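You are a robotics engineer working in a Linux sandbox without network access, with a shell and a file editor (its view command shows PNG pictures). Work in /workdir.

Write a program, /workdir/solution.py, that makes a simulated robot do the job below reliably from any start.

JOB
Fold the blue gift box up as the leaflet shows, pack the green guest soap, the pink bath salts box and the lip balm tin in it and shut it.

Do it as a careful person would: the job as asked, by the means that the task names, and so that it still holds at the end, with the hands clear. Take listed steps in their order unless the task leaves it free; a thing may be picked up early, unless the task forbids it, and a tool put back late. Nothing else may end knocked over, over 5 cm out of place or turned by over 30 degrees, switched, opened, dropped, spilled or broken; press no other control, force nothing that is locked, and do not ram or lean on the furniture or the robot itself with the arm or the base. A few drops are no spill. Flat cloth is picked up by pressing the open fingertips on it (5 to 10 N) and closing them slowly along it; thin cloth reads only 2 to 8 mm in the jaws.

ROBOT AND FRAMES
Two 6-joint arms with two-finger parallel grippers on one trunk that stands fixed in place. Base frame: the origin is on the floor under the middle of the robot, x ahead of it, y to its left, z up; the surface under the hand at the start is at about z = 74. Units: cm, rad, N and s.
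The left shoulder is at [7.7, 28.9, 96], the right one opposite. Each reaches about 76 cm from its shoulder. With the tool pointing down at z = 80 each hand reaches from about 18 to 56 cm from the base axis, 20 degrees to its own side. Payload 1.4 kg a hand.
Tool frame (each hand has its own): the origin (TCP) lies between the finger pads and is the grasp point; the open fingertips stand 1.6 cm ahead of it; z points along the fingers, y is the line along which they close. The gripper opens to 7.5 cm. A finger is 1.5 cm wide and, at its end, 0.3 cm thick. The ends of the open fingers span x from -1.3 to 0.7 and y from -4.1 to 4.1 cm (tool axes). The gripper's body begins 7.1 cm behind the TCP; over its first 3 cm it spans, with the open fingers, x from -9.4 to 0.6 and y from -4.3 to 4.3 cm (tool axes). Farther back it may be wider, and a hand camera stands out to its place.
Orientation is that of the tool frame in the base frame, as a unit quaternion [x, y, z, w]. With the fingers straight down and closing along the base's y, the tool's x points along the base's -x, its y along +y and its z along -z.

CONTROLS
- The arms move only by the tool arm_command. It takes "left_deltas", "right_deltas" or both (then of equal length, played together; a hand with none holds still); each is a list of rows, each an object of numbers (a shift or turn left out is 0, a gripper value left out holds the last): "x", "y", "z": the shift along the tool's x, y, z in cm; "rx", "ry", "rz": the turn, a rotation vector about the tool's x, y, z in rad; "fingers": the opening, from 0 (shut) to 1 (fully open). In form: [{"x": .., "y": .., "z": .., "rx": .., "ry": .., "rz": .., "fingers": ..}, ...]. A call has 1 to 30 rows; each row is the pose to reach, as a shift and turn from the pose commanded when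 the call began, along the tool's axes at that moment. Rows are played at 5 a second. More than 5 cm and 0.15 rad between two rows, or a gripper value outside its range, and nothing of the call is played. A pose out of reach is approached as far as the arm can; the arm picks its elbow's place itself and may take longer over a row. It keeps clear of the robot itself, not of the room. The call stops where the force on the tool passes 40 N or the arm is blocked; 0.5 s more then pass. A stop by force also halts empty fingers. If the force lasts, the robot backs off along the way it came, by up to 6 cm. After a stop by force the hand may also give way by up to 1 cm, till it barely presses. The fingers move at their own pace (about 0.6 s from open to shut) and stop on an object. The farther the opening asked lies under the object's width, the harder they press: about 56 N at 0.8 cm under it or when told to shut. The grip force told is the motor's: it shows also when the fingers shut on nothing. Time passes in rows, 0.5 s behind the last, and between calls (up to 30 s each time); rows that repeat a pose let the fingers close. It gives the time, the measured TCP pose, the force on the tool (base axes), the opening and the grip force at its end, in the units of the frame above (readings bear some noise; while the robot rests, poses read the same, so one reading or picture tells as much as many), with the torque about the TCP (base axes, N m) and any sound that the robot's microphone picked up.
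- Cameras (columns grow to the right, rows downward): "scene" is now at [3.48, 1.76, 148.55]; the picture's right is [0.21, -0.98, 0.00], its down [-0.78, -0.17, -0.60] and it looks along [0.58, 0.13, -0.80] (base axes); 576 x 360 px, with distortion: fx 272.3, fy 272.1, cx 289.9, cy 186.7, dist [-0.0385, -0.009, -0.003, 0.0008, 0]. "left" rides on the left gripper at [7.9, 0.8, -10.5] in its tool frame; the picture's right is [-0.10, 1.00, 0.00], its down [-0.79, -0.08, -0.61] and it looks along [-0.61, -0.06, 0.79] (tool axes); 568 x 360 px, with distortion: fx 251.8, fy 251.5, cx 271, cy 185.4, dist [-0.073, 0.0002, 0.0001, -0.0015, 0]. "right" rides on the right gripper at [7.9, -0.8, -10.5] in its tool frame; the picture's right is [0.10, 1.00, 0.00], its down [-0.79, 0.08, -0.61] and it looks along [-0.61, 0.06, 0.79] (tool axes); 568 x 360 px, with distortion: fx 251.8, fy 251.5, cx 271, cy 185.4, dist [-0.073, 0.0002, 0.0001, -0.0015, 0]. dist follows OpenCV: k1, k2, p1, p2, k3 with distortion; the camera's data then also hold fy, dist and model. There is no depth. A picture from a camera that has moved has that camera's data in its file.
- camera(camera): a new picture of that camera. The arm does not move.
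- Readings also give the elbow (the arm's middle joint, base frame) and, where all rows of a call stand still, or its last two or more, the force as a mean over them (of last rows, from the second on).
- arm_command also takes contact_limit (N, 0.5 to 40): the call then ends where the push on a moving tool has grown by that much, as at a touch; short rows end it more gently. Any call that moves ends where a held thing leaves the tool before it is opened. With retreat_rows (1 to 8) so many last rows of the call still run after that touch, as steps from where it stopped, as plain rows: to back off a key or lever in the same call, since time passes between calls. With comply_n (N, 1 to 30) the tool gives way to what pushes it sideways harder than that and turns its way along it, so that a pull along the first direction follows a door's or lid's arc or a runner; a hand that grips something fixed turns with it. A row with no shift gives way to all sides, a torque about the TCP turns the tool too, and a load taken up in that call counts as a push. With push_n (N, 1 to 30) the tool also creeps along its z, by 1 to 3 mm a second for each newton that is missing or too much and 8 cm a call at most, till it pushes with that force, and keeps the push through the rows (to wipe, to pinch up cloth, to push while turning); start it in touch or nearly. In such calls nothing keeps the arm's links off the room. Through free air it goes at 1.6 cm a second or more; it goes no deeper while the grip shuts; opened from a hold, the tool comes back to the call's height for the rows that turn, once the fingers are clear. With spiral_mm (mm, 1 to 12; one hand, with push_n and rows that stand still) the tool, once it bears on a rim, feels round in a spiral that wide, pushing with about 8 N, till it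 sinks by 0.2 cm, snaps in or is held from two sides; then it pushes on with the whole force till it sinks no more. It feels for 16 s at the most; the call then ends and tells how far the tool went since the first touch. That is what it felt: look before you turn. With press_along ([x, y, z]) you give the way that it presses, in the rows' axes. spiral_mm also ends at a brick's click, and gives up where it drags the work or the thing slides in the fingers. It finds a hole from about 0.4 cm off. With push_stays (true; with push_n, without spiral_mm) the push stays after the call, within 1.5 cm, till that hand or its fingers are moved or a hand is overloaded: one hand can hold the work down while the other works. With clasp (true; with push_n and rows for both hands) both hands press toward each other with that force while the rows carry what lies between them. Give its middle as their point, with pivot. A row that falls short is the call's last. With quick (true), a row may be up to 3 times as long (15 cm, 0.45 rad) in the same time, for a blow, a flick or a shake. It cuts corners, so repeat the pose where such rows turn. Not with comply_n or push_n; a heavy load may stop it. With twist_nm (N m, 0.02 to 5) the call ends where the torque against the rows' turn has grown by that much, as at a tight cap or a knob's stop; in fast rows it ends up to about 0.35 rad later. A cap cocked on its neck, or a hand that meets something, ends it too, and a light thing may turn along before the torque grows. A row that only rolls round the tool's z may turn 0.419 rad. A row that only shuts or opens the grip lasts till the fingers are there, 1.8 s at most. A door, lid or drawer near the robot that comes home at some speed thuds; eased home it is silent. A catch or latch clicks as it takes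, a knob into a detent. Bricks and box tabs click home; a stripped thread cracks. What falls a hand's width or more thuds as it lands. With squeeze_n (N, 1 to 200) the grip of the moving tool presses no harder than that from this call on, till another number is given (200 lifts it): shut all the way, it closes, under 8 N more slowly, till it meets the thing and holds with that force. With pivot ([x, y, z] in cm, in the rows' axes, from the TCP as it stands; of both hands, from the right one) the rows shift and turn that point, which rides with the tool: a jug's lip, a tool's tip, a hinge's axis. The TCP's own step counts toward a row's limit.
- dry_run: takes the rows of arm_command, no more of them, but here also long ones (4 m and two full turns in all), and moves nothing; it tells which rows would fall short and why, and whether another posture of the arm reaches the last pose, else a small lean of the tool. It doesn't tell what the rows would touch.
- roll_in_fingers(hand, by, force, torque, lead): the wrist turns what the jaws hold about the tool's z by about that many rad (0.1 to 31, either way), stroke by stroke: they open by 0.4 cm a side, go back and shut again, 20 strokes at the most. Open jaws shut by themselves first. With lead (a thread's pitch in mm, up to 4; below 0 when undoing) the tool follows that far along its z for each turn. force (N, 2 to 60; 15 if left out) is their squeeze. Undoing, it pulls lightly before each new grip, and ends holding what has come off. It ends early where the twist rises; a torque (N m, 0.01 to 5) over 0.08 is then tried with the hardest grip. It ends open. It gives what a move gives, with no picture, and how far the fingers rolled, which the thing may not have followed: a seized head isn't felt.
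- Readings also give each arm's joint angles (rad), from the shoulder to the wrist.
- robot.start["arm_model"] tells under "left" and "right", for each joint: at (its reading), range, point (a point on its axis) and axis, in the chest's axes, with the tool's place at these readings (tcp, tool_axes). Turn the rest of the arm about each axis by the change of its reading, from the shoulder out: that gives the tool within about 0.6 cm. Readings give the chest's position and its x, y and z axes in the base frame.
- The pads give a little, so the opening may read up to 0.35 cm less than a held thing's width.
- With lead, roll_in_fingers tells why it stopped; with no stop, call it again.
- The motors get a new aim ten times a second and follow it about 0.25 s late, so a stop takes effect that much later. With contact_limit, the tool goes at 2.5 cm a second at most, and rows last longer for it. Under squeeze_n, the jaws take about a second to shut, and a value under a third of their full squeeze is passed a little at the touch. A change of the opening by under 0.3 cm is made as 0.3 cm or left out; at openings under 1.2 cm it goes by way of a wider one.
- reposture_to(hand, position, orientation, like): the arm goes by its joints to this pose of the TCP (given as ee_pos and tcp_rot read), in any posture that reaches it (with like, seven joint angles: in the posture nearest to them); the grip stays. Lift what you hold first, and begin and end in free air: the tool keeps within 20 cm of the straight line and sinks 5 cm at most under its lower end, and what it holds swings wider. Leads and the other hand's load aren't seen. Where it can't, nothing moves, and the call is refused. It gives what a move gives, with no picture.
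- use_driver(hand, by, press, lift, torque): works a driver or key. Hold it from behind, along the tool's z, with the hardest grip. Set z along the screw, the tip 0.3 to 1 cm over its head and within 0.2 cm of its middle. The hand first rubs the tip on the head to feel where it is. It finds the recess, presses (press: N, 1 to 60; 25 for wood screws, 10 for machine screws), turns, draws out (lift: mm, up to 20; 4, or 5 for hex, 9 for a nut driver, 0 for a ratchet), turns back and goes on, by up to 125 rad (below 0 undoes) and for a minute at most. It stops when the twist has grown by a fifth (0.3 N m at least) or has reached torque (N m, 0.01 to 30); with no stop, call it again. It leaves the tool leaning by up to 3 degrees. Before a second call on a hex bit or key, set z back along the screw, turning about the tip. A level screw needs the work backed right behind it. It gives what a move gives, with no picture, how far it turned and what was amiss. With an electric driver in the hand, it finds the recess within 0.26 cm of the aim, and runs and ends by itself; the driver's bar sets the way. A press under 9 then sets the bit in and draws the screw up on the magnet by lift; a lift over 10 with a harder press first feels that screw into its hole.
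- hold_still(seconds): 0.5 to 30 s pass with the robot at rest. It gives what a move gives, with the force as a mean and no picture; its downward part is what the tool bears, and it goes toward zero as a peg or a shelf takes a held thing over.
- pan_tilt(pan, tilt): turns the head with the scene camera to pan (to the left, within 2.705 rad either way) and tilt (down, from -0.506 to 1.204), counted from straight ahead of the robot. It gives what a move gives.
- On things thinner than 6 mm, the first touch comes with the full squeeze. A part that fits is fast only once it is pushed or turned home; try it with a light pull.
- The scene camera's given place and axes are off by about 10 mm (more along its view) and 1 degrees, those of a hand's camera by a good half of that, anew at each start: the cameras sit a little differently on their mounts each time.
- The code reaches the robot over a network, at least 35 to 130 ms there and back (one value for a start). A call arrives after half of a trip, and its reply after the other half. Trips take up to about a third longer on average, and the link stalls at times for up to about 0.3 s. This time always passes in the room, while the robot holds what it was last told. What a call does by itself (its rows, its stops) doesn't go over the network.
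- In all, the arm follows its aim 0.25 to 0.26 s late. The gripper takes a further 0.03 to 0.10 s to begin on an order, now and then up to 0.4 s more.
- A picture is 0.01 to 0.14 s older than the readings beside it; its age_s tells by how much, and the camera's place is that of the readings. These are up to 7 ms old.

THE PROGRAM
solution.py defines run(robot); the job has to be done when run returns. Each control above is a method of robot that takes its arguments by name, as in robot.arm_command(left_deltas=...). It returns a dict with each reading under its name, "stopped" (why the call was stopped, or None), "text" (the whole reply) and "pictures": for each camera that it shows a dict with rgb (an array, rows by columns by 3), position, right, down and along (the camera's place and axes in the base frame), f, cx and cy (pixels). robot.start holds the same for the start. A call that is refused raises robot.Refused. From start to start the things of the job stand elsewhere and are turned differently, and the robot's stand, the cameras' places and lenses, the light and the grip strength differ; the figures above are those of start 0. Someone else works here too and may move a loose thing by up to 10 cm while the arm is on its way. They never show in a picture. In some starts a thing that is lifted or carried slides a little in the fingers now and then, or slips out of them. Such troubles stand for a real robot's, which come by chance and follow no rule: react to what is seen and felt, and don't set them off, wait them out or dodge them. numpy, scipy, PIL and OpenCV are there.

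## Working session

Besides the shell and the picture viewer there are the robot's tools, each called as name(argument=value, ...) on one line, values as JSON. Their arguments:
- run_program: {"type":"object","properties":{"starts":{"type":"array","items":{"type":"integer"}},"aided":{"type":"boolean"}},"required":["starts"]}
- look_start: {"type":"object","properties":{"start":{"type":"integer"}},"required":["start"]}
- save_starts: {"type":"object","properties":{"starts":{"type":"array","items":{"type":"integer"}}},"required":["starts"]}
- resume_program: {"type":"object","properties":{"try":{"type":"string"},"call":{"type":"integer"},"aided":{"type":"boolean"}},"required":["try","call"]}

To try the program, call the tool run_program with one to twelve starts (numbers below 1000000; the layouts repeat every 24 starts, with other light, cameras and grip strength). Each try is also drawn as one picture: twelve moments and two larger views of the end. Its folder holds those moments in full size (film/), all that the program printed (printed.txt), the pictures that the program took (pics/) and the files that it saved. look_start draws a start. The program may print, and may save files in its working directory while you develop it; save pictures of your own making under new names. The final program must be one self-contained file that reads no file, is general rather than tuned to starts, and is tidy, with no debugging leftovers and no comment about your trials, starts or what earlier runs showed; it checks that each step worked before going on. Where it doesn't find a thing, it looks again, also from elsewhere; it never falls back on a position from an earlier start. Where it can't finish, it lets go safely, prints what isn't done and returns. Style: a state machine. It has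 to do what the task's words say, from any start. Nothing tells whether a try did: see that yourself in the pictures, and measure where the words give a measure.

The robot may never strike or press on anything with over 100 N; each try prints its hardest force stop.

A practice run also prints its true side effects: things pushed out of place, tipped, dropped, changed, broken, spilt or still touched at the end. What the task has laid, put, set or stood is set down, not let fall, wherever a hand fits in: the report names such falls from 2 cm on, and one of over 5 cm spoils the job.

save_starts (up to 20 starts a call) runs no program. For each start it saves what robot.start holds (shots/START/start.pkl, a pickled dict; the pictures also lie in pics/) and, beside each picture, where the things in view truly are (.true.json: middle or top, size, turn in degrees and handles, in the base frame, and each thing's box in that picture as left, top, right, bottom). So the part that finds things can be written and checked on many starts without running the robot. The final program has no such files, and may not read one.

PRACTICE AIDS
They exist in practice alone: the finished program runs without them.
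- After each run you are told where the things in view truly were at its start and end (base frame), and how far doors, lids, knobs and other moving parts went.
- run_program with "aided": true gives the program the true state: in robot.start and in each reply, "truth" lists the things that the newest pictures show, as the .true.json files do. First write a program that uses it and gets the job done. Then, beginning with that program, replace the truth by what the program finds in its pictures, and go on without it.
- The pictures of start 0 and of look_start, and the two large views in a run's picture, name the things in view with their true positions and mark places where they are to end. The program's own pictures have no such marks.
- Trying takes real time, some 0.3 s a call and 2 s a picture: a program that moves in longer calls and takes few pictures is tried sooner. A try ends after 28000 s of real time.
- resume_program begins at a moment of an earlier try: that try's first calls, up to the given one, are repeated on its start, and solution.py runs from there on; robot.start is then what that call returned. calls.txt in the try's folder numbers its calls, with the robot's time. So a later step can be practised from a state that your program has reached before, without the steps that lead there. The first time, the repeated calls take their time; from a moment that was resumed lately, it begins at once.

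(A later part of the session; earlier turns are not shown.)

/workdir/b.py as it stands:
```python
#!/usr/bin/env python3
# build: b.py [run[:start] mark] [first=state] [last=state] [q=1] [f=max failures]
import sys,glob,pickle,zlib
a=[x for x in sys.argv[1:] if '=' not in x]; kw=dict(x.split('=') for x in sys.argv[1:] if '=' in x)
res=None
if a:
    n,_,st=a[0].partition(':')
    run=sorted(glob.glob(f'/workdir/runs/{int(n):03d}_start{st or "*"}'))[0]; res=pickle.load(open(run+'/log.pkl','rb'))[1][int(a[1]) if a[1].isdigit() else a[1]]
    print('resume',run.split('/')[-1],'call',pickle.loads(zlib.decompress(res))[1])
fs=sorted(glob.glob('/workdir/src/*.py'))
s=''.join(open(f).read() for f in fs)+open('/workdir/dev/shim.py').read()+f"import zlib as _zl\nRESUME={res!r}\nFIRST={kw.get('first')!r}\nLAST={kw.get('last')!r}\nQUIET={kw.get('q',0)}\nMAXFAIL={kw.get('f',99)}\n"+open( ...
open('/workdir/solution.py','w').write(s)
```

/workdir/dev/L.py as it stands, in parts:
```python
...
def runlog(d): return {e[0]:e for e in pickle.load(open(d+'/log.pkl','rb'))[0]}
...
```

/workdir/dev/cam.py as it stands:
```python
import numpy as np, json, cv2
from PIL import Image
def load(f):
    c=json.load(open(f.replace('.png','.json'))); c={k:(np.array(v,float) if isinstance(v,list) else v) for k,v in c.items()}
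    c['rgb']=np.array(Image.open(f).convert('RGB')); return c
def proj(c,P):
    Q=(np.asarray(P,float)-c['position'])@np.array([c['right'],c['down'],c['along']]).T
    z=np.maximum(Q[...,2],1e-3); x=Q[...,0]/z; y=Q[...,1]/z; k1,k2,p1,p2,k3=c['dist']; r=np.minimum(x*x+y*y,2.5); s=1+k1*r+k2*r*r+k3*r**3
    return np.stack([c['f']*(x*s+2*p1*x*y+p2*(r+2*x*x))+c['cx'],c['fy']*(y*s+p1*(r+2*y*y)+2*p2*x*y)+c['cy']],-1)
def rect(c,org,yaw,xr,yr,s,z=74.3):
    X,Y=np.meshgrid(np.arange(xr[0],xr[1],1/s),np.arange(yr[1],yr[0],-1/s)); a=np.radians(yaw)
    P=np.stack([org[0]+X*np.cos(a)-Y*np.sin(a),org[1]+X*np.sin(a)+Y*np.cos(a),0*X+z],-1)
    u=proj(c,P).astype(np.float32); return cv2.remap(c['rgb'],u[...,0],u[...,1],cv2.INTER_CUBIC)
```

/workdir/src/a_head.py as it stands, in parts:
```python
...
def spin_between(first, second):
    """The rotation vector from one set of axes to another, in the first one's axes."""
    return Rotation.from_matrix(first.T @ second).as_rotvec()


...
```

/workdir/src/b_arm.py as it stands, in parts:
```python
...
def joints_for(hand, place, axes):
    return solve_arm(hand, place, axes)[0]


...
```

```bash
cd /workdir && cat > /tmp/t4.py <<'E'
exec(open('/workdir/dev/L.py').read())
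rows=[]
for d in sorted(glob.glob('/workdir/runs/09[0-79]_start*')):
    try: L=runlog(d)
    except Exception: continue
    for c,e in L.items():
        if e[1]!='arm_command' or c-1 not in L or not e[2] or not L[c-1][2]: continue
        r,p=e[3],L[c-1][3]
        for h in ('left','right'):
            a=e[2][h]; a0=L[c-1][2][h]
            if h+'_ee_pos' not in p or np.allclose(a[0],a0[0]): continue
            stop=r.get('stopped') or ''
            m=p if stop else r
            lag=np.linalg.norm(a[0]-m[h+'_ee_pos'])
            if lag>9.5 and lag<17 and np.linalg.norm(np.array(p[h+'_ee_pos'])-r[h+'_ee_pos'])<2.5:
                q=np.delete(m[h+'_joint angles'],2); qa=joints_for(h,a[0],a[1])
                R=Rotation.from_quat(m[h+'_tcp_rot']).as_matrix()
                rows.append((('blocked' in stop),d[-12:],c,h,round(lag,1),round(np.linalg.norm(spin_between(R,a[1])),2),(qa-q).round(2),np.round(np.linalg.norm(m[h+'_wrist_force'])),stop[:20]))
print(len(rows),sum(r[0] for r in rows))
for r in rows:
    if r[0]: print(*r)
ok=[r for r in rows if not r[0]]
ok.sort(key=lambda r:-r[4])
for r in ok[:22]: print(*r)
print('max joint lags ok',np.max([np.abs(r[6]) for r in ok],0))
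E
python3 /tmp/t4.py
```

```text
155 14
True 092_start100 123 right 14.3 0.38 [ 0.01  0.14  0.09  0.09  0.24 -0.06] 2.0 stopped in row 12 (r
True 092_start100 124 right 11.1 0.32 [ 0.01  0.09  0.08  0.08  0.21 -0.06] 2.0 stopped in row 10 (r
True 093_start100 135 right 14.2 0.39 [ 0.02  0.15  0.07  0.1   0.25 -0.06] 3.0 stopped in row 12 (r
True 093_start100 151 right 14.3 0.38 [ 0.01  0.14  0.09  0.08  0.24 -0.06] 2.0 stopped in row 8 (ri
True 094_start100 219 right 14.2 0.38 [ 0.02  0.14  0.08  0.09  0.24 -0.06] 3.0 stopped in row 5 (ri
True 094_start100 223 right 14.2 0.38 [ 0.01  0.14  0.08  0.08  0.23 -0.05] 2.0 stopped in row 5 (ri
True 094_start100 237 right 14.2 0.38 [ 0.01  0.14  0.08  0.09  0.24 -0.06] 2.0 stopped in row 5 (ri
True 097_start125 170 right 14.2 0.4 [-0.    0.14  0.07  0.16  0.19 -0.06] 12.0 stopped in row 9 (ri
True 097_start125 172 right 12.8 0.36 [-0.    0.12  0.06  0.16  0.17 -0.06] 9.0 stopped in row 9 (ri
True 097_start139 107 right 15.3 0.42 [-0.03  0.15  0.06  0.19  0.16 -0.04] 11.0 stopped in row 9 (ri
True 097_start139 109 right 13.8 0.37 [-0.04  0.12  0.08  0.15  0.13 -0.03] 10.0 stopped in row 9 (ri
True 097_start139 286 left 12.8 0.45 [ 0.01  0.08  0.07  0.27  0.02 -0.1 ] 7.0 stopped in row 9 (le
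True 099_start180 127 right 14.3 0.38 [-0.    0.15  0.05  0.15  0.16 -0.09] 9.0 stopped in row 9 (ri
True 099_start180 129 right 12.7 0.32 [-0.    0.13  0.07  0.12  0.14 -0.09] 10.0 stopped in row 9 (ri
False 096_start115 97 right 14.8 0.42 [-0.03  0.15  0.11  0.15 -0.06  0.03] 25.0 
False 097_start139 56 right 14.8 0.39 [-0.04  0.14  0.1   0.14  0.11 -0.03] 20.0 
False 097_start139 88 right 14.8 0.41 [-0.04  0.15  0.1   0.16 -0.06  0.03] 22.0 
False 096_start115 65 right 14.7 0.39 [-0.03  0.14  0.1   0.12  0.14 -0.03] 21.0 
False 096_start115 116 right 14.5 0.39 [-0.03  0.13  0.1   0.12  0.18 -0.03] 21.0 
False 097_start139 150 right 14.1 0.39 [-0.04  0.13  0.1   0.13  0.13 -0.03] 22.0 
False 097_start136 147 right 14.0 0.35 [ 0.02  0.11  0.12  0.09  0.16 -0.13] 19.0 
False 090_start112 85 right 13.9 0.37 [ 0.01  0.13  0.1   0.1   0.11 -0.15] 20.0 
False 096_start112 85 right 13.9 0.36 [ 0.01  0.12  0.11  0.09  0.12 -0.14] 21.0 
False 096_start112 136 right 13.9 0.34 [ 0.01  0.12  0.11  0.09  0.16 -0.14] 19.0 
False 096_start112 185 right 13.9 0.35 [ 0.01  0.13  0.09  0.11  0.16 -0.14] 20.0 
False /096_start80 122 right 13.9 0.44 [ 0.03  0.14  0.07  0.14  0.29 -0.05] 22.0 
False 096_start115 155 right 13.8 0.38 [-0.03  0.14  0.09  0.14  0.14 -0.03] 23.0 
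False 097_start136 96 right 13.8 0.36 [ 0.01  0.13  0.1   0.1   0.12 -0.13] 20.0 
False 097_start138 140 right 13.7 0.41 [-0.01  0.14  0.08  0.12  0.24 -0.  ] 24.0 
False 099_start180 76 right 13.7 0.34 [-0.01  0.13  0.11  0.09  0.12 -0.09] 22.0 
False 097_start136 128 right 13.6 0.37 [ 0.02  0.14  0.11  0.1  -0.06 -0.07] 23.0 
False 090_start112 112 right 13.5 0.37 [ 0.01  0.15  0.1   0.11 -0.07 -0.1 ] 22.0 
False 091_start100 123 right 13.5 0.36 [ 0.01  0.14  0.08  0.08  0.22 -0.05] 21.0 
False 094_start100 157 right 13.5 0.36 [ 0.01  0.14  0.06  0.09  0.22 -0.05] 21.0 
False 094_start100 209 right 13.5 0.36 [ 0.01  0.13  0.08  0.08  0.23 -0.05] 21.0 
False 094_start100 227 right 13.5 0.35 [ 0.01  0.13  0.09  0.06  0.21 -0.05] 20.0 
max joint lags ok [0.04 0.16 0.12 0.31 0.29 0.15]
```

```bash
cd /workdir && ./b.py q=1
```

```text
(no output)
```

run_program(starts=[172,180,193,195,197,199,201,203,205,207,212,215], aided=true)

```text
start 172: the program ran to its end; ended at 1033 s after 557 calls; force stops 0; side effects: none; picture: runs/100_start172/film.png
truly, at the start (base frame, cm): blue gift box middle [44.3, 17.7, 74.1], turned -63.0 degrees; green guest soap middle [41.9, -27.6, 75.4], turned 178.0 degrees; blue gift box inside top [44.7, 17.8, 74.3], turned -63.0 degrees; pink bath salts box middle [42.1, -19.8, 75.4], turned 178.0 degrees; lip balm tin middle [42.3, -12.0, 75.3], turned 178.0 degrees; blue gift box front wall middle [36.3, 13.6, 74.1], turned to 0.0 degrees (shut 90.0, open 0.0); blue gift box right front ear middle [41.8, 2.8, 74.1], turned to -0.0 degrees (shut 90.0, open 0.0); blue gift box left front ear middle [30.9, 24.5, 74.1], turned to -0.0 degrees (shut 90.0, open 0.0); wooden gift tray middle [42.1, -19.8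, 74.5], turned 178.0 degrees; blue gift box right outer wall middle [50.2, 6.0, 74.1], turned to -0.0 degrees (shut 90.0, open 0.0); blue gift box right wall top middle [51.7, 2.9, 74.1], turned to 0.0 degrees (shut 90.0, open 0.0); blue gift box left outer wall middle [38.5, 29.3, 74.1], turned to -0.0 degrees (shut 90.0, open 0.0); blue gift box right inner wall middle [53.2, -0.1, 74.1], turned to 0.0 degrees (shut 90.0, open 0.0); blue gift box left wall top middle [37.0, 32.4, 74.1], turned to 0.0 degrees (shut 90.0, open 0.0); blue gift box back wall middle [52.4, 21.7, 74.1], turned to -0.0 degrees (shut 90.0, open 0.0); blue gift box right back ear middle [57.7, 10.8, 74.1], turned to 0.0 degrees (shut 90.0, open 0.0)
truly, at the end (base frame, cm): blue gift box middle [37.1, 10.2, 74.1], turned -86.0 degrees; blue gift box left wall top middle [36.5, 19.7, 80.5], turned to 81.5 degrees (shut 90.0, open 0.0); blue gift box left front ear middle [33.2, 19.4, 77.2], turned to 89.5 degrees (shut 90.0, open 0.0); blue gift box left outer wall middle [36.4, 20.0, 77.3], turned to 89.6 degrees (shut 90.0, open 0.0); blue gift box left inner wall middle [36.5, 19.3, 77.5], turned to 97.8 degrees (shut 90.0, open 0.0); blue gift box left lid wing middle [36.6, 18.9, 77.9], turned to 89.1 degrees (shut 90.0, open 0.0); blue gift box left back ear middle [39.7, 19.9, 77.1], turned to 89.5 degrees (shut 90.0, open 0.0); wooden gift tray middle [42.1, -19.8, 74.5], turned 178.0 degrees; blue gift box lid middle [37.2, 10.2, 80.2], turned to 91.1 degrees (shut 90.0, open 0.0); blue gift box front wall middle [31.2, 9.8, 77.3], turned to 89.2 degrees (shut 90.0, open 0.0); blue gift box tuck flap middle [31.5, 9.8, 77.2], turned to 88.5 degrees (shut 90.0, open 0.0); blue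 gift box back wall middle [42.9, 10.6, 77.3], turned to 91.2 degrees (shut 90.0, open 0.0); blue gift box right wall top middle [37.8, 0.7, 80.5], turned to 83.9 degrees (shut 90.0, open 0.0); blue gift box right front ear middle [34.5, 0.4, 77.2], turned to 89.5 degrees (shut 90.0, open 0.0); blue gift box right outer wall middle [37.8, 0.3, 77.3], turned to 89.6 degrees (shut 90.0, open 0.0); blue gift box right inner wall middle [37.8, 1.0, 77.4], turned to 95.4 degrees (shut 90.0, open 0.0)
truly, parts that move: blue gift box front wall turns from 90 (shut) to 0 (open) degrees: 0 at the start, 0 to 145.4 on the way, 89.2 at the end; blue gift box right front ear turns from 90 (shut) to 0 (open) degrees: -0 at the start, -25.1 to 140 on the way, 89.5 at the end; blue gift box left front ear turns from 90 (shut) to 0 (open) degrees: -0 at the start, -25.1 to 140.4 on the way, 89.5 at the end; blue gift box right outer wall turns from 90 (shut) to 0 (open) degrees: -0 at the start, -0.1 to 90.5 on the way, 89.6 at the end; blue gift box right wall top turns from 90 (shut) to 0 (open) degrees: 0 at the start, 0 to 157 on the way, 83.9 at the end; blue gift box left outer wall turns from 90 (shut) to 0 (open) degrees: -0 at the start, -0.1 to 90.4 on the way, 89.6 at the end; blue gift box right inner wall turns from 90 (shut) to 0 (open) degrees: 0 at the start, -0.1 to 109.2 on the way, 95.4 at the end; blue gift box left wall top turns from 90 (shut) to 0 (open) degrees: 0 at the start, 0 to 157.2 on the way, 81.5 at the end
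147   STOP stopped in row 9 (right hand): the arm was blocked (hand on something outside); the commanded pose is now the measured one
stopped in row 9 (right hand): the arm was blocked (hand on something outside); the commanded pose is now the measured one
149   STOP stopped in row 9 (right hand): the arm was blocked (hand on something outside); the commanded pose is now the measured one
stopped in row 9 (right hand): the arm was blocked (hand on something outside); the commanded pose is now the measured one
316   !! left hand out of reach, approached as fa row 6 (row 6: the arm would meet the robot's body; short by 0.9 cm and 0.035 rad)
The box is folded, packed and shut.

start 180: the program ran to its end; ended at 1001 s after 536 calls; force stops 0; side effects: none; picture: runs/100_start180/film.png
truly, at the start (base frame, cm): blue gift box middle [40.3, 20.7, 74.2], turned -130.0 degrees; green guest soap middle [33.3, -19.7, 75.4], turned 122.0 degrees; blue gift box inside top [40.6, 20.5, 74.3], turned -130.0 degrees; pink bath salts box middle [40.0, -15.6, 75.4], turned 122.0 degrees; lip balm tin middle [46.6, -11.5, 75.3], turned 122.0 degrees; blue gift box right outer wall middle [31.9, 10.8, 74.2], turned to -0.0 degrees (shut 90.0, open 0.0); blue gift box front wall middle [33.4, 26.5, 74.2], turned to -0.0 degrees (shut 90.0, open 0.0); blue gift box right front ear middle [25.7, 17.2, 74.2], turned to -0.0 degrees (shut 90.0, open 0.0); blue gift box right wall top middle [29.7, 8.1, 74.2], turned to 0.0 degrees (shut 90.0, open 0.0); blue gift box back wall middle [47.2, 14.9, 74.2], turned to -0.0 degrees (shut 90.0, open 0.0); blue gift box right back ear middle [39.3, 5.7, 74.2], turned to -0.0 degrees (shut 90.0, open 0.0); blue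 gift box right inner wall middle [27.5, 5.5, 74.2], turned to 0.0 degrees (shut 90.0, open 0.0); blue gift box left outer wall middle [48.7, 30.7, 74.2], turned to -0.0 degrees (shut 90.0, open 0.0); blue gift box left front ear middle [41.3, 35.7, 74.2], turned to -0.0 degrees (shut 90.0, open 0.0); blue gift box left back ear middle [54.9, 24.3, 74.2], turned to -0.0 degrees (shut 90.0, open 0.0); blue gift box lid middle [54.0, 9.2, 74.2], turned to 0.0 degrees (shut 90.0, open 0.0)
truly, at the end (base frame, cm): blue gift box middle [39.5, 10.6, 74.1], turned -88.0 degrees; blue gift box left wall top middle [39.1, 20.1, 80.5], turned to 81.4 degrees (shut 90.0, open 0.0); blue gift box left front ear middle [35.8, 20.0, 77.2], turned to 89.5 degrees (shut 90.0, open 0.0); blue gift box left outer wall middle [39.1, 20.5, 77.3], turned to 89.6 degrees (shut 90.0, open 0.0); blue gift box left inner wall middle [39.1, 19.8, 77.5], turned to 97.9 degrees (shut 90.0, open 0.0); blue gift box left lid wing middle [39.2, 19.3, 77.9], turned to 89.6 degrees (shut 90.0, open 0.0); blue gift box left back ear middle [42.3, 20.2, 77.1], turned to 89.5 degrees (shut 90.0, open 0.0); wooden gift tray middle [39.9, -15.6, 74.5], turned 122.0 degrees; blue gift box front wall middle [33.6, 10.4, 77.3], turned to 89.2 degrees (shut 90.0, open 0.0); blue gift box tuck flap middle [33.9, 10.4, 77.2], turned to 88.5 degrees (shut 90.0, open 0.0); blue gift box lid middle [39.5, 10.6, 80.2], turned to 91.1 degrees (shut 90.0, open 0.0); blue gift box back wall middle [45.3, 10.8, 77.3], turned to 91.2 degrees (shut 90.0, open 0.0); blue gift box right wall top middle [39.9, 1.1, 80.5], turned to 83.8 degrees (shut 90.0, open 0.0); blue gift box right outer wall middle [39.9, 0.8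, 77.3], turned to 89.6 degrees (shut 90.0, open 0.0); blue gift box right inner wall middle [39.9, 1.5, 77.4], turned to 95.5 degrees (shut 90.0, open 0.0); blue gift box right lid wing middle [39.9, 1.9, 77.9], turned to 89.5 degrees (shut 90.0, open 0.0)
truly, parts that move: blue gift box right outer wall turns from 90 (shut) to 0 (open) degrees: -0 at the start, -0.1 to 90.6 on the way, 89.6 at the end; blue gift box front wall turns from 90 (shut) to 0 (open) degrees: -0 at the start, -0 to 144.7 on the way, 89.2 at the end; blue gift box right front ear turns from 90 (shut) to 0 (open) degrees: -0 at the start, -23.1 to 140.4 on the way, 89.5 at the end; blue gift box right wall top turns from 90 (shut) to 0 (open) degrees: 0 at the start, 0 to 156.8 on the way, 83.8 at the end; blue gift box back wall turns from 90 (shut) to 0 (open) degrees: -0 at the start, -0.3 to 92.1 on the way, 91.2 at the end; blue gift box right back ear turns from 90 (shut) to 0 (open) degrees: -0 at the start, -0 to 164.7 on the way, 89.5 at the end; blue gift box right inner wall turns from 90 (shut) to 0 (open) degrees: 0 at the start, 0 to 109.4 on the way, 95.5 at the end; blue gift box left outer wall turns from 90 (shut) to 0 (open) degrees: -0 at the start, -0.1 to 90.4 on the way, 89.6 at the end
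318   STOP stopped in row 2 (right hand): the held thing left the tool; the commanded pose is now the measured one
320   !! left hand out of reach, approached as fa row 5 (row 5: the arm would meet the robot's body; short by 0.8 cm and 0.035 rad)
The box is folded, packed and shut.

start 193: the program ran to its end; ended at 1072 s after 562 calls; force stops 0; side effects: none; picture: runs/100_start193/film.png
truly, at the start (base frame, cm): blue gift box middle [42.7, 20.6, 74.1], turned -27.0 degrees; green guest soap middle [36.6, -16.6, 75.4], turned 37.0 degrees; blue gift box inside top [42.8, 21.0, 74.3], turned -27.0 degrees; pink bath salts box middle [41.3, -22.8, 75.4], turned 37.0 degrees; lip balm tin middle [46.1, -29.1, 75.3], turned 37.0 degrees; blue gift box left front ear middle [27.8, 18.1, 74.1], turned to -0.0 degrees (shut 90.0, open 0.0); wooden gift tray middle [41.3, -22.8, 74.5], turned 37.0 degrees; blue gift box front wall middle [38.6, 12.5, 74.1], turned to 0.0 degrees (shut 90.0, open 0.0); blue gift box left outer wall middle [31.0, 26.4, 74.1], turned to -0.0 degrees (shut 90.0, open 0.0); blue gift box left wall top middle [27.9, 28.0, 74.1], turned to -0.0 degrees (shut 90.0, open 0.0); blue gift box left inner wall middle [24.9, 29.5, 74.1], turned to 0.0 degrees (shut 90.0, open 0.0); blue gift box right front ear middle [49.5, 7.2, 74.1], turned to -0.0 degrees (shut 90.0, open 0.0); blue gift box left back ear middle [35.8, 34.0, 74.1], turned to 0.0 degrees (shut 90.0, open 0.0); blue gift box back wall middle [46.7, 28.7, 74.1], turned to -0.0 degrees (shut 90.0, open 0.0); blue gift box right outer wall middle [54.3, 14.8, 74.1], turned to -0.0 degrees (shut 90.0, open 0.0); blue gift box right wall top middle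 [57.4, 13.2, 74.1], turned to 0.0 degrees (shut 90.0, open 0.0)
truly, at the end (base frame, cm): blue gift box middle [40.3, 9.9, 74.1], turned -89.0 degrees; blue gift box left wall top middle [40.1, 19.4, 80.5], turned to 84.4 degrees (shut 90.0, open 0.0); wooden gift tray middle [41.3, -22.8, 74.5], turned 37.0 degrees; blue gift box left front ear middle [36.8, 19.4, 77.2], turned to 89.5 degrees (shut 90.0, open 0.0); blue gift box left outer wall middle [40.1, 19.8, 77.3], turned to 89.6 degrees (shut 90.0, open 0.0); blue gift box left inner wall middle [40.1, 19.1, 77.4], turned to 94.9 degrees (shut 90.0, open 0.0); blue gift box left lid wing middle [40.2, 18.6, 77.9], turned to 90.1 degrees (shut 90.0, open 0.0); blue gift box left back ear middle [43.3, 19.5, 77.1], turned to 89.5 degrees (shut 90.0, open 0.0); blue gift box front wall middle [34.3, 9.8, 77.3], turned to 89.2 degrees (shut 90.0, open 0.0); blue gift box tuck flap middle [34.6, 9.8, 77.2], turned to 88.5 degrees (shut 90.0, open 0.0); blue gift box lid middle [40.3, 9.9, 80.2], turned to 91.1 degrees (shut 90.0, open 0.0); blue gift box right wall top middle [40.4, 0.4, 80.5], turned to 86.2 degrees (shut 90.0, open 0.0); blue gift box back wall middle [46.1, 10.0, 77.3], turned to 91.2 degrees (shut 90.0, open 0.0); blue gift box right outer wall middle [40.4, 0.1, 77.3], turned to 89.6 degrees (shut 90.0, open 0.0); blue gift box right inner wall middle [40.4, 0.8, 77.4], turned to 93.1 degrees (shut 90.0, open 0.0); blue gift box right lid wing middle [40.5, 1.2, 77.9], turned to 90.0 degrees (shut 90.0, open 0.0)
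truly, parts that move: blue gift box left front ear turns from 90 (shut) to 0 (open) degrees: -0 at the start, -20.1 to 140.6 on the way, 89.5 at the end; blue gift box front wall turns from 90 (shut) to 0 (open) degrees: 0 at the start, 0 to 143.6 on the way, 89.2 at the end; blue gift box left outer wall turns from 90 (shut) to 0 (open) degrees: -0 at the start, -0.1 to 90.4 on the way, 89.6 at the end; blue gift box left wall top turns from 90 (shut) to 0 (open) degrees: -0 at the start, -0 to 156.8 on the way, 84.4 at the end; blue gift box left inner wall turns from 90 (shut) to 0 (open) degrees: 0 at the start, 0 to 106.5 on the way, 94.9 at the end; blue gift box right front ear turns from 90 (shut) to 0 (open) degrees: -0 at the start, -20.1 to 140.5 on the way, 89.5 at the end; blue gift box left back ear turns from 90 (shut) to 0 (open) degrees: 0 at the start, 0 to 160.1 on the way, 89.5 at the end; blue gift box back wall turns from 90 (shut) to 0 (open) degrees: -0 at the start, -0.2 to 92.3 on the way, 91.2 at the end
The box is folded, packed and shut.

start 195: the program ran to its end; ended at 1004 s after 521 calls; force stops 0; side effects: none; picture: runs/100_start195/film.png
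truly, at the start (base frame, cm): blue gift box middle [35.9, 9.7, 74.1], turned -116.0 degrees; green guest soap middle [28.0, -21.8, 75.4], turned 62.0 degrees; blue gift box inside top [36.2, 9.5, 74.3], turned -116.0 degrees; pink bath salts box middle [34.9, -25.5, 75.4], turned 62.0 degrees; lip balm tin middle [41.8, -29.2, 75.3], turned 62.0 degrees; wooden gift tray middle [34.9, -25.5, 74.5], turned 62.0 degrees; blue gift box right front ear middle [22.5, 2.8, 74.1], turned to -0.0 degrees (shut 90.0, open 0.0); blue gift box right outer wall middle [30.1, -2.0, 74.1], turned to -0.0 degrees (shut 90.0, open 0.0); blue gift box right wall top middle [28.5, -5.1, 74.1], turned to 0.0 degrees (shut 90.0, open 0.0); blue gift box right inner wall middle [27.0, -8.2, 74.1], turned to 0.0 degrees (shut 90.0, open 0.0); blue gift box front wall middle [27.8, 13.7, 74.1], turned to 0.0 degrees (shut 90.0, open 0.0); blue gift box right back ear middle [38.4, -5.1, 74.1], turned to 0.0 degrees (shut 90.0, open 0.0); blue gift box right lid wing middle [47.1, -8.2, 74.1], turned to 0.0 degrees (shut 90.0, open 0.0); blue gift box back wall middle [44.0, 5.6, 74.1], turned to -0.0 degrees (shut 90.0, open 0.0); blue gift box left front ear middle [33.3, 24.5, 74.1], turned to -0.0 degrees (shut 90.0, open 0.0); blue gift box left outer wall middle [41.7, 21.3, 74.1], turned to -0.0 degrees (shut 90.0, open 0.0)
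truly, at the end (base frame, cm): blue gift box middle [39.3, 9.6, 74.1], turned -89.0 degrees; wooden gift tray middle [34.9, -25.5, 74.5], turned 62.0 degrees; blue gift box left wall top middle [39.0, 19.1, 80.5], turned to 85.2 degrees (shut 90.0, open 0.0); blue gift box left front ear middle [35.7, 19.0, 77.2], turned to 89.5 degrees (shut 90.0, open 0.0); blue gift box left outer wall middle [39.0, 19.4, 77.3], turned to 89.6 degrees (shut 90.0, open 0.0); blue gift box left inner wall middle [39.0, 18.7, 77.4], turned to 94.1 degrees (shut 90.0, open 0.0); blue gift box left lid wing middle [39.1, 18.3, 77.9], turned to 89.8 degrees (shut 90.0, open 0.0); blue gift box left back ear middle [42.2, 19.2, 77.1], turned to 89.5 degrees (shut 90.0, open 0.0); blue gift box front wall middle [33.3, 9.4, 77.3], turned to 89.2 degrees (shut 90.0, open 0.0); blue gift box tuck flap middle [33.6, 9.4, 77.2], turned to 88.5 degrees (shut 90.0, open 0.0); blue gift box lid middle [39.3, 9.6, 80.2], turned to 91.1 degrees (shut 90.0, open 0.0); blue gift box right wall top middle [39.5, 0.1, 80.5], turned to 83.6 degrees (shut 90.0, open 0.0); blue gift box back wall middle [45.1, 9.7, 77.3], turned to 91.2 degrees (shut 90.0, open 0.0); blue gift box right outer wall middle [39.5, -0.3, 77.3], turned to 89.6 degrees (shut 90.0, open 0.0); blue gift box right inner wall middle [39.5, 0.4, 77.4], turned to 95.7 degrees (shut 90.0, open 0.0); blue gift box right lid wing middle [39.5, 0.9, 77.9], turned to 90.6 degrees (shut 90.0, open 0.0)
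truly, parts that move: blue gift box right front ear turns from 90 (shut) to 0 (open) degrees: -0 at the start, -24.3 to 139.8 on the way, 89.5 at the end; blue gift box right outer wall turns from 90 (shut) to 0 (open) degrees: -0 at the start, -0 to 90.6 on the way, 89.6 at the end; blue gift box right wall top turns from 90 (shut) to 0 (open) degrees: 0 at the start, 0 to 156.8 on the way, 83.6 at the end; blue gift box right inner wall turns from 90 (shut) to 0 (open) degrees: 0 at the start, 0 to 108 on the way, 95.7 at the end; blue gift box front wall turns from 90 (shut) to 0 (open) degrees: 0 at the start, 0 to 145.1 on the way, 89.2 at the end; blue gift box right back ear turns from 90 (shut) to 0 (open) degrees: 0 at the start, -0.1 to 159.9 on the way, 89.5 at the end; blue gift box right lid wing turns from 90 (shut) to 0 (open) degrees: 0 at the start, 0 to 172 on the way, 90.6 at the end; blue gift box back wall turns from 90 (shut) to 0 (open) degrees: -0 at the start, -1 to 92.3 on the way, 91.2 at the end
299   STOP stopped in row 4 (right hand): the held thing left the tool; the commanded pose is now the measured one
303   STOP stopped in row 3 (right hand): the held thing left the tool; the commanded pose is now the measured one
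The box is folded, packed and shut.

start 197: the program ran to its end; ended at 998 s after 513 calls; force stops 0; side effects: none; picture: runs/100_start197/film.png
truly, at the start (base frame, cm): blue gift box middle [45.1, 19.6, 74.1], turned -75.0 degrees; green guest soap middle [52.9, -21.3, 75.4], turned -88.0 degrees; blue gift box inside top [45.5, 19.7, 74.3], turned -75.0 degrees; pink bath salts box middle [45.1, -21.6, 75.4], turned -88.0 degrees; lip balm tin middle [37.3, -21.9, 75.3], turned -88.0 degrees; blue gift box front wall middle [36.4, 17.3, 74.1], turned to 0.0 degrees (shut 90.0, open 0.0); wooden gift tray middle [45.1, -21.6, 74.5], turned -88.0 degrees; blue gift box right front ear middle [39.5, 5.6, 74.1], turned to -0.0 degrees (shut 90.0, open 0.0); blue gift box left front ear middle [33.4, 29.1, 74.1], turned to -0.0 degrees (shut 90.0, open 0.0); blue gift box right outer wall middle [48.4, 7.0, 74.1], turned to -0.0 degrees (shut 90.0, open 0.0); blue gift box right wall top middle [49.3, 3.7, 74.1], turned to 0.0 degrees (shut 90.0, open 0.0); blue gift box left outer wall middle [41.8, 32.2, 74.1], turned to -0.0 degrees (shut 90.0, open 0.0); blue gift box right inner wall middle [50.1, 0.3, 74.1], turned to 0.0 degrees (shut 90.0, open 0.0); blue gift box left wall top middle [40.9, 35.6, 74.1], turned to 0.0 degrees (shut 90.0, open 0.0); blue gift box back wall middle [53.9, 21.9, 74.1], turned to -0.0 degrees (shut 90.0, open 0.0); blue gift box right back ear middle [56.8, 10.1, 74.1], turned to 0.0 degrees (shut 90.0, open 0.0)
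truly, at the end (base frame, cm): blue gift box middle [38.1, 9.7, 74.1], turned -87.0 degrees; blue gift box left wall top middle [37.5, 19.2, 80.5], turned to 85.3 degrees (shut 90.0, open 0.0); blue gift box left front ear middle [34.2, 19.0, 77.2], turned to 89.5 degrees (shut 90.0, open 0.0); blue gift box left outer wall middle [37.5, 19.5, 77.3], turned to 89.6 degrees (shut 90.0, open 0.0); blue gift box left inner wall middle [37.6, 18.8, 77.4], turned to 94.0 degrees (shut 90.0, open 0.0); blue gift box left lid wing middle [37.6, 18.4, 77.9], turned to 90.4 degrees (shut 90.0, open 0.0); blue gift box left back ear middle [40.7, 19.4, 77.1], turned to 89.5 degrees (shut 90.0, open 0.0); wooden gift tray middle [45.1, -21.6, 74.5], turned -88.0 degrees; blue gift box lid middle [38.1, 9.7, 80.2], turned to 91.1 degrees (shut 90.0, open 0.0); blue gift box front wall middle [32.1, 9.4, 77.3], turned to 89.2 degrees (shut 90.0, open 0.0); blue gift box tuck flap middle [32.4, 9.4, 77.2], turned to 88.5 degrees (shut 90.0, open 0.0); blue gift box right wall top middle [38.6, 0.2, 80.5], turned to 83.3 degrees (shut 90.0, open 0.0); blue gift box right front ear middle [35.3, 0.0, 77.2], turned to 89.5 degrees (shut 90.0, open 0.0); blue gift box back wall middle [43.9, 10.0, 77.3], turned to 91.2 degrees (shut 90.0, open 0.0); blue gift box right outer wall middle [38.6, -0.1, 77.3], turned to 89.6 degrees (shut 90.0, open 0.0); blue gift box right inner wall middle [38.6, 0.6, 77.4], turned to 96.0 degrees (shut 90.0, open 0.0)
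truly, parts that move: blue gift box front wall turns from 90 (shut) to 0 (open) degrees: 0 at the start, 0 to 145.8 on the way, 89.2 at the end; blue gift box right front ear turns from 90 (shut) to 0 (open) degrees: -0 at the start, -26.2 to 140.4 on the way, 89.5 at the end; blue gift box left front ear turns from 90 (shut) to 0 (open) degrees: -0 at the start, -26.2 to 141.7 on the way, 89.5 at the end; blue gift box right outer wall turns from 90 (shut) to 0 (open) degrees: -0 at the start, -0 to 90.6 on the way, 89.6 at the end; blue gift box right wall top turns from 90 (shut) to 0 (open) degrees: 0 at the start, 0 to 156.7 on the way, 83.3 at the end; blue gift box left outer wall turns from 90 (shut) to 0 (open) degrees: -0 at the start, -0.1 to 90.4 on the way, 89.6 at the end; blue gift box right inner wall turns from 90 (shut) to 0 (open) degrees: 0 at the start, 0 to 105 on the way, 96 at the end; blue gift box left wall top turns from 90 (shut) to 0 (open) degrees: 0 at the start, 0 to 156.7 on the way, 85.3 at the end
The box is folded, packed and shut.

start 199: the program ran to its end; ended at 1029 s after 549 calls; force stops 0; side effects: none; picture: runs/100_start199/film.png
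truly, at the start (base frame, cm): blue gift box middle [52.4, 10.7, 74.1], turned 11.0 degrees; green guest soap middle [43.2, -24.3, 75.4], turned 123.0 degrees; blue gift box inside top [52.4, 11.1, 74.3], turned 11.0 degrees; pink bath salts box middle [49.7, -20.1, 75.4], turned 123.0 degrees; lip balm tin middle [56.3, -15.8, 75.3], turned 123.0 degrees; blue gift box left inner wall middle [32.9, 7.0, 74.1], turned to 0.0 degrees (shut 90.0, open 0.0); blue gift box left wall top middle [36.2, 7.7, 74.1], turned to 0.0 degrees (shut 90.0, open 0.0); blue gift box left outer wall middle [39.7, 8.3, 74.1], turned to -0.0 degrees (shut 90.0, open 0.0); blue gift box left back ear middle [38.9, 17.2, 74.1], turned to 0.0 degrees (shut 90.0, open 0.0); blue gift box left front ear middle [42.2, -0.3, 74.1], turned to -0.0 degrees (shut 90.0, open 0.0); wooden gift tray middle [49.7, -20.1, 74.5], turned 123.0 degrees; blue gift box left lid wing middle [38.2, 26.4, 74.1], turned to 0.0 degrees (shut 90.0, open 0.0); blue gift box back wall middle [50.7, 19.7, 74.1], turned to -0.0 degrees (shut 90.0, open 0.0); blue gift box front wall middle [54.1, 1.9, 74.1], turned to 0.0 degrees (shut 90.0, open 0.0); blue gift box lid middle [49.1, 28.4, 74.1], turned to -0.0 degrees (shut 90.0, open 0.0); blue gift box tuck flap middle [47.5, 36.8, 74.1], turned to -0.0 degrees (shut 90.0, open 0.0)
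truly, at the end (base frame, cm): blue gift box middle [39.6, 10.5, 74.1], turned -89.0 degrees; blue gift box left wall top middle [39.4, 20.0, 80.5], turned to 84.1 degrees (shut 90.0, open 0.0); blue gift box left front ear middle [36.1, 19.9, 77.2], turned to 89.5 degrees (shut 90.0, open 0.0); blue gift box left outer wall middle [39.4, 20.3, 77.3], turned to 89.6 degrees (shut 90.0, open 0.0); blue gift box left inner wall middle [39.4, 19.6, 77.4], turned to 95.2 degrees (shut 90.0, open 0.0); blue gift box left lid wing middle [39.5, 19.2, 77.9], turned to 89.5 degrees (shut 90.0, open 0.0); blue gift box left back ear middle [42.6, 20.1, 77.1], turned to 89.5 degrees (shut 90.0, open 0.0); wooden gift tray middle [49.7, -20.1, 74.5], turned 123.0 degrees; blue gift box front wall middle [33.7, 10.3, 77.3], turned to 89.2 degrees (shut 90.0, open 0.0); blue gift box tuck flap middle [34.0, 10.3, 77.2], turned to 88.5 degrees (shut 90.0, open 0.0); blue gift box lid middle [39.6, 10.5, 80.2], turned to 91.1 degrees (shut 90.0, open 0.0); blue gift box right wall top middle [39.9, 1.0, 80.5], turned to 84.0 degrees (shut 90.0, open 0.0); blue gift box back wall middle [45.5, 10.6, 77.3], turned to 91.2 degrees (shut 90.0, open 0.0); blue gift box right outer wall middle [39.9, 0.6, 77.3], turned to 89.6 degrees (shut 90.0, open 0.0); blue gift box right inner wall middle [39.8, 1.4, 77.4], turned to 95.4 degrees (shut 90.0, open 0.0); blue gift box right lid wing middle [39.9, 1.8, 77.9], turned to 89.3 degrees (shut 90.0, open 0.0)
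truly, parts that move: blue gift box left inner wall turns from 90 (shut) to 0 (open) degrees: 0 at the start, 0 to 107.2 on the way, 95.2 at the end; blue gift box left wall top turns from 90 (shut) to 0 (open) degrees: 0 at the start, 0 to 156.8 on the way, 84.1 at the end; blue gift box left outer wall turns from 90 (shut) to 0 (open) degrees: -0 at the start, -0.1 to 90.4 on the way, 89.6 at the end; blue gift box left back ear turns from 90 (shut) to 0 (open) degrees: 0 at the start, 0 to 161 on the way, 89.5 at the end; blue gift box left front ear turns from 90 (shut) to 0 (open) degrees: -0 at the start, -21.8 to 141.3 on the way, 89.5 at the end; blue gift box left lid wing turns from 90 (shut) to 0 (open) degrees: 0 at the start, -1 to 172 on the way, 89.5 at the end; blue gift box back wall turns from 90 (shut) to 0 (open) degrees: -0 at the start, -0.6 to 92.3 on the way, 91.2 at the end; blue gift box front wall turns from 90 (shut) to 0 (open) degrees: 0 at the start, 0 to 144.2 on the way, 89.2 at the end
The box is folded, packed and shut.

start 201: the program ran to its end; ended at 1006 s after 519 calls; force stops 0; side effects: none; picture: runs/100_start201/film.png
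truly, at the start (base frame, cm): blue gift box middle [39.8, 12.2, 74.1], turned -88.0 degrees; green guest soap middle [39.4, -25.8, 75.4], turned 126.0 degrees; blue gift box inside top [40.2, 12.2, 74.3], turned -88.0 degrees; pink bath salts box middle [45.7, -21.2, 75.4], turned 126.0 degrees; lip balm tin middle [51.9, -16.6, 75.3], turned 126.0 degrees; blue gift box front wall middle [30.8, 11.8, 74.1], turned to 0.0 degrees (shut 90.0, open 0.0); blue gift box right front ear middle [31.4, -0.3, 74.1], turned to -0.0 degrees (shut 90.0, open 0.0); blue gift box right inner wall middle [40.6, -7.7, 74.1], turned to 0.0 degrees (shut 90.0, open 0.0); wooden gift tray middle [45.7, -21.2, 74.5], turned 126.0 degrees; blue gift box right outer wall middle [40.3, -0.8, 74.1], turned to -0.0 degrees (shut 90.0, open 0.0); blue gift box right wall top middle [40.5, -4.3, 74.1], turned to 0.0 degrees (shut 90.0, open 0.0); blue gift box left front ear middle [30.4, 23.9, 74.1], turned to -0.0 degrees (shut 90.0, open 0.0); blue gift box back wall middle [48.8, 12.6, 74.1], turned to -0.0 degrees (shut 90.0, open 0.0); blue gift box left outer wall middle [39.2, 25.2, 74.1], turned to -0.0 degrees (shut 90.0, open 0.0); blue gift box right back ear middle [49.2, 0.5, 74.1], turned to 0.0 degrees (shut 90.0, open 0.0); blue gift box left wall top middle [39.1, 28.7, 74.1], turned to 0.0 degrees (shut 90.0, open 0.0)
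truly, at the end (base frame, cm): blue gift box middle [37.7, 10.0, 74.1], turned -87.0 degrees; blue gift box left wall top middle [37.2, 19.6, 80.5], turned to 85.3 degrees (shut 90.0, open 0.0); blue gift box left front ear middle [33.9, 19.4, 77.2], turned to 89.5 degrees (shut 90.0, open 0.0); blue gift box left outer wall middle [37.2, 19.9, 77.3], turned to 89.6 degrees (shut 90.0, open 0.0); blue gift box left lid wing middle [37.3, 18.8, 77.9], turned to 89.1 degrees (shut 90.0, open 0.0); blue gift box left inner wall middle [37.2, 19.2, 77.4], turned to 94.0 degrees (shut 90.0, open 0.0); blue gift box left back ear middle [40.4, 19.7, 77.1], turned to 89.5 degrees (shut 90.0, open 0.0); wooden gift tray middle [45.7, -21.2, 74.5], turned 126.0 degrees; blue gift box front wall middle [31.8, 9.7, 77.3], turned to 89.2 degrees (shut 90.0, open 0.0); blue gift box lid middle [37.8, 10.0, 80.2], turned to 91.1 degrees (shut 90.0, open 0.0); blue gift box tuck flap middle [32.1, 9.7, 77.2], turned to 88.5 degrees (shut 90.0, open 0.0); blue gift box back wall middle [43.6, 10.4, 77.3], turned to 91.2 degrees (shut 90.0, open 0.0); blue gift box right wall top middle [38.2, 0.5, 80.5], turned to 83.6 degrees (shut 90.0, open 0.0); blue gift box right outer wall middle [38.3, 0.2, 77.3], turned to 89.6 degrees (shut 90.0, open 0.0); blue gift box right inner wall middle [38.2, 0.9, 77.4], turned to 95.7 degrees (shut 90.0, open 0.0); blue gift box right lid wing middle [38.3, 1.4, 77.9], turned to 90.0 degrees (shut 90.0, open 0.0)
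truly, parts that move: blue gift box front wall turns from 90 (shut) to 0 (open) degrees: 0 at the start, 0 to 144.7 on the way, 89.2 at the end; blue gift box right front ear turns from 90 (shut) to 0 (open) degrees: -0 at the start, -23.2 to 140.4 on the way, 89.5 at the end; blue gift box right inner wall turns from 90 (shut) to 0 (open) degrees: 0 at the start, 0 to 111.3 on the way, 95.7 at the end; blue gift box right outer wall turns from 90 (shut) to 0 (open) degrees: -0 at the start, -0 to 90.6 on the way, 89.6 at the end; blue gift box right wall top turns from 90 (shut) to 0 (open) degrees: 0 at the start, 0 to 156.8 on the way, 83.6 at the end; blue gift box left front ear turns from 90 (shut) to 0 (open) degrees: -0 at the start, -23.2 to 140 on the way, 89.5 at the end; blue gift box back wall turns from 90 (shut) to 0 (open) degrees: -0 at the start, -0 to 92.3 on the way, 91.2 at the end; blue gift box left outer wall turns from 90 (shut) to 0 (open) degrees: -0 at the start, -0 to 90.4 on the way, 89.6 at the end
The box is folded, packed and shut.

start 203: the program ran to its end; ended at 962 s after 515 calls; force stops 0; side effects: none; picture: runs/100_start203/film.png
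truly, at the start (base frame, cm): blue gift box middle [38.6, 8.8, 74.1], turned -94.0 degrees; green guest soap middle [49.3, -19.1, 75.4], turned -4.0 degrees; blue gift box inside top [39.0, 8.8, 74.3], turned -94.0 degrees; pink bath salts box middle [48.8, -26.9, 75.4], turned -4.0 degrees; lip balm tin middle [48.2, -34.7, 75.3], turned -4.0 degrees; blue gift box right front ear middle [28.8, -2.6, 74.1], turned to -0.0 degrees (shut 90.0, open 0.0); blue gift box front wall middle [29.6, 9.5, 74.1], turned to 0.0 degrees (shut 90.0, open 0.0); blue gift box right outer wall middle [37.6, -4.1, 74.1], turned to -0.0 degrees (shut 90.0, open 0.0); blue gift box right wall top middle [37.3, -7.6, 74.1], turned to 0.0 degrees (shut 90.0, open 0.0); blue gift box right inner wall middle [37.1, -11.0, 74.1], turned to 0.0 degrees (shut 90.0, open 0.0); blue gift box left front ear middle [30.6, 21.6, 74.1], turned to -0.0 degrees (shut 90.0, open 0.0); blue gift box right back ear middle [46.5, -3.9, 74.1], turned to 0.0 degrees (shut 90.0, open 0.0); blue gift box back wall middle [47.6, 8.2, 74.1], turned to -0.0 degrees (shut 90.0, open 0.0); wooden gift tray middle [48.8, -26.9, 74.5], turned -4.0 degrees; blue gift box left outer wall middle [39.6, 21.8, 74.1], turned to -0.0 degrees (shut 90.0, open 0.0); blue gift box left wall top middle [39.8, 25.3, 74.1], turned to 0.0 degrees (shut 90.0, open 0.0)
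truly, at the end (base frame, cm): blue gift box middle [37.6, 9.8, 74.1], turned -87.0 degrees; blue gift box left wall top middle [37.2, 19.3, 80.5], turned to 81.4 degrees (shut 90.0, open 0.0); blue gift box left front ear middle [33.9, 19.2, 77.2], turned to 89.5 degrees (shut 90.0, open 0.0); blue gift box left outer wall middle [37.2, 19.7, 77.3], turned to 89.6 degrees (shut 90.0, open 0.0); blue gift box left inner wall middle [37.2, 19.0, 77.5], turned to 97.9 degrees (shut 90.0, open 0.0); blue gift box left lid wing middle [37.3, 18.5, 77.9], turned to 89.9 degrees (shut 90.0, open 0.0); blue gift box left back ear middle [40.4, 19.5, 77.1], turned to 89.5 degrees (shut 90.0, open 0.0); wooden gift tray middle [48.8, -26.9, 74.5], turned -4.0 degrees; blue gift box front wall middle [31.7, 9.6, 77.3], turned to 89.2 degrees (shut 90.0, open 0.0); blue gift box lid middle [37.6, 9.8, 80.2], turned to 91.1 degrees (shut 90.0, open 0.0); blue gift box tuck flap middle [32.0, 9.6, 77.2], turned to 88.5 degrees (shut 90.0, open 0.0); blue gift box back wall middle [43.4, 10.1, 77.3], turned to 91.2 degrees (shut 90.0, open 0.0); blue gift box right wall top middle [38.0, 0.3, 80.5], turned to 86.8 degrees (shut 90.0, open 0.0); blue gift box right front ear middle [34.7, 0.2, 77.2], turned to 89.5 degrees (shut 90.0, open 0.0); blue gift box right outer wall middle [38.0, 0.0, 77.3], turned to 89.6 degrees (shut 90.0, open 0.0); blue gift box right inner wall middle [38.0, 0.7, 77.4], turned to 92.5 degrees (shut 90.0, open 0.0)
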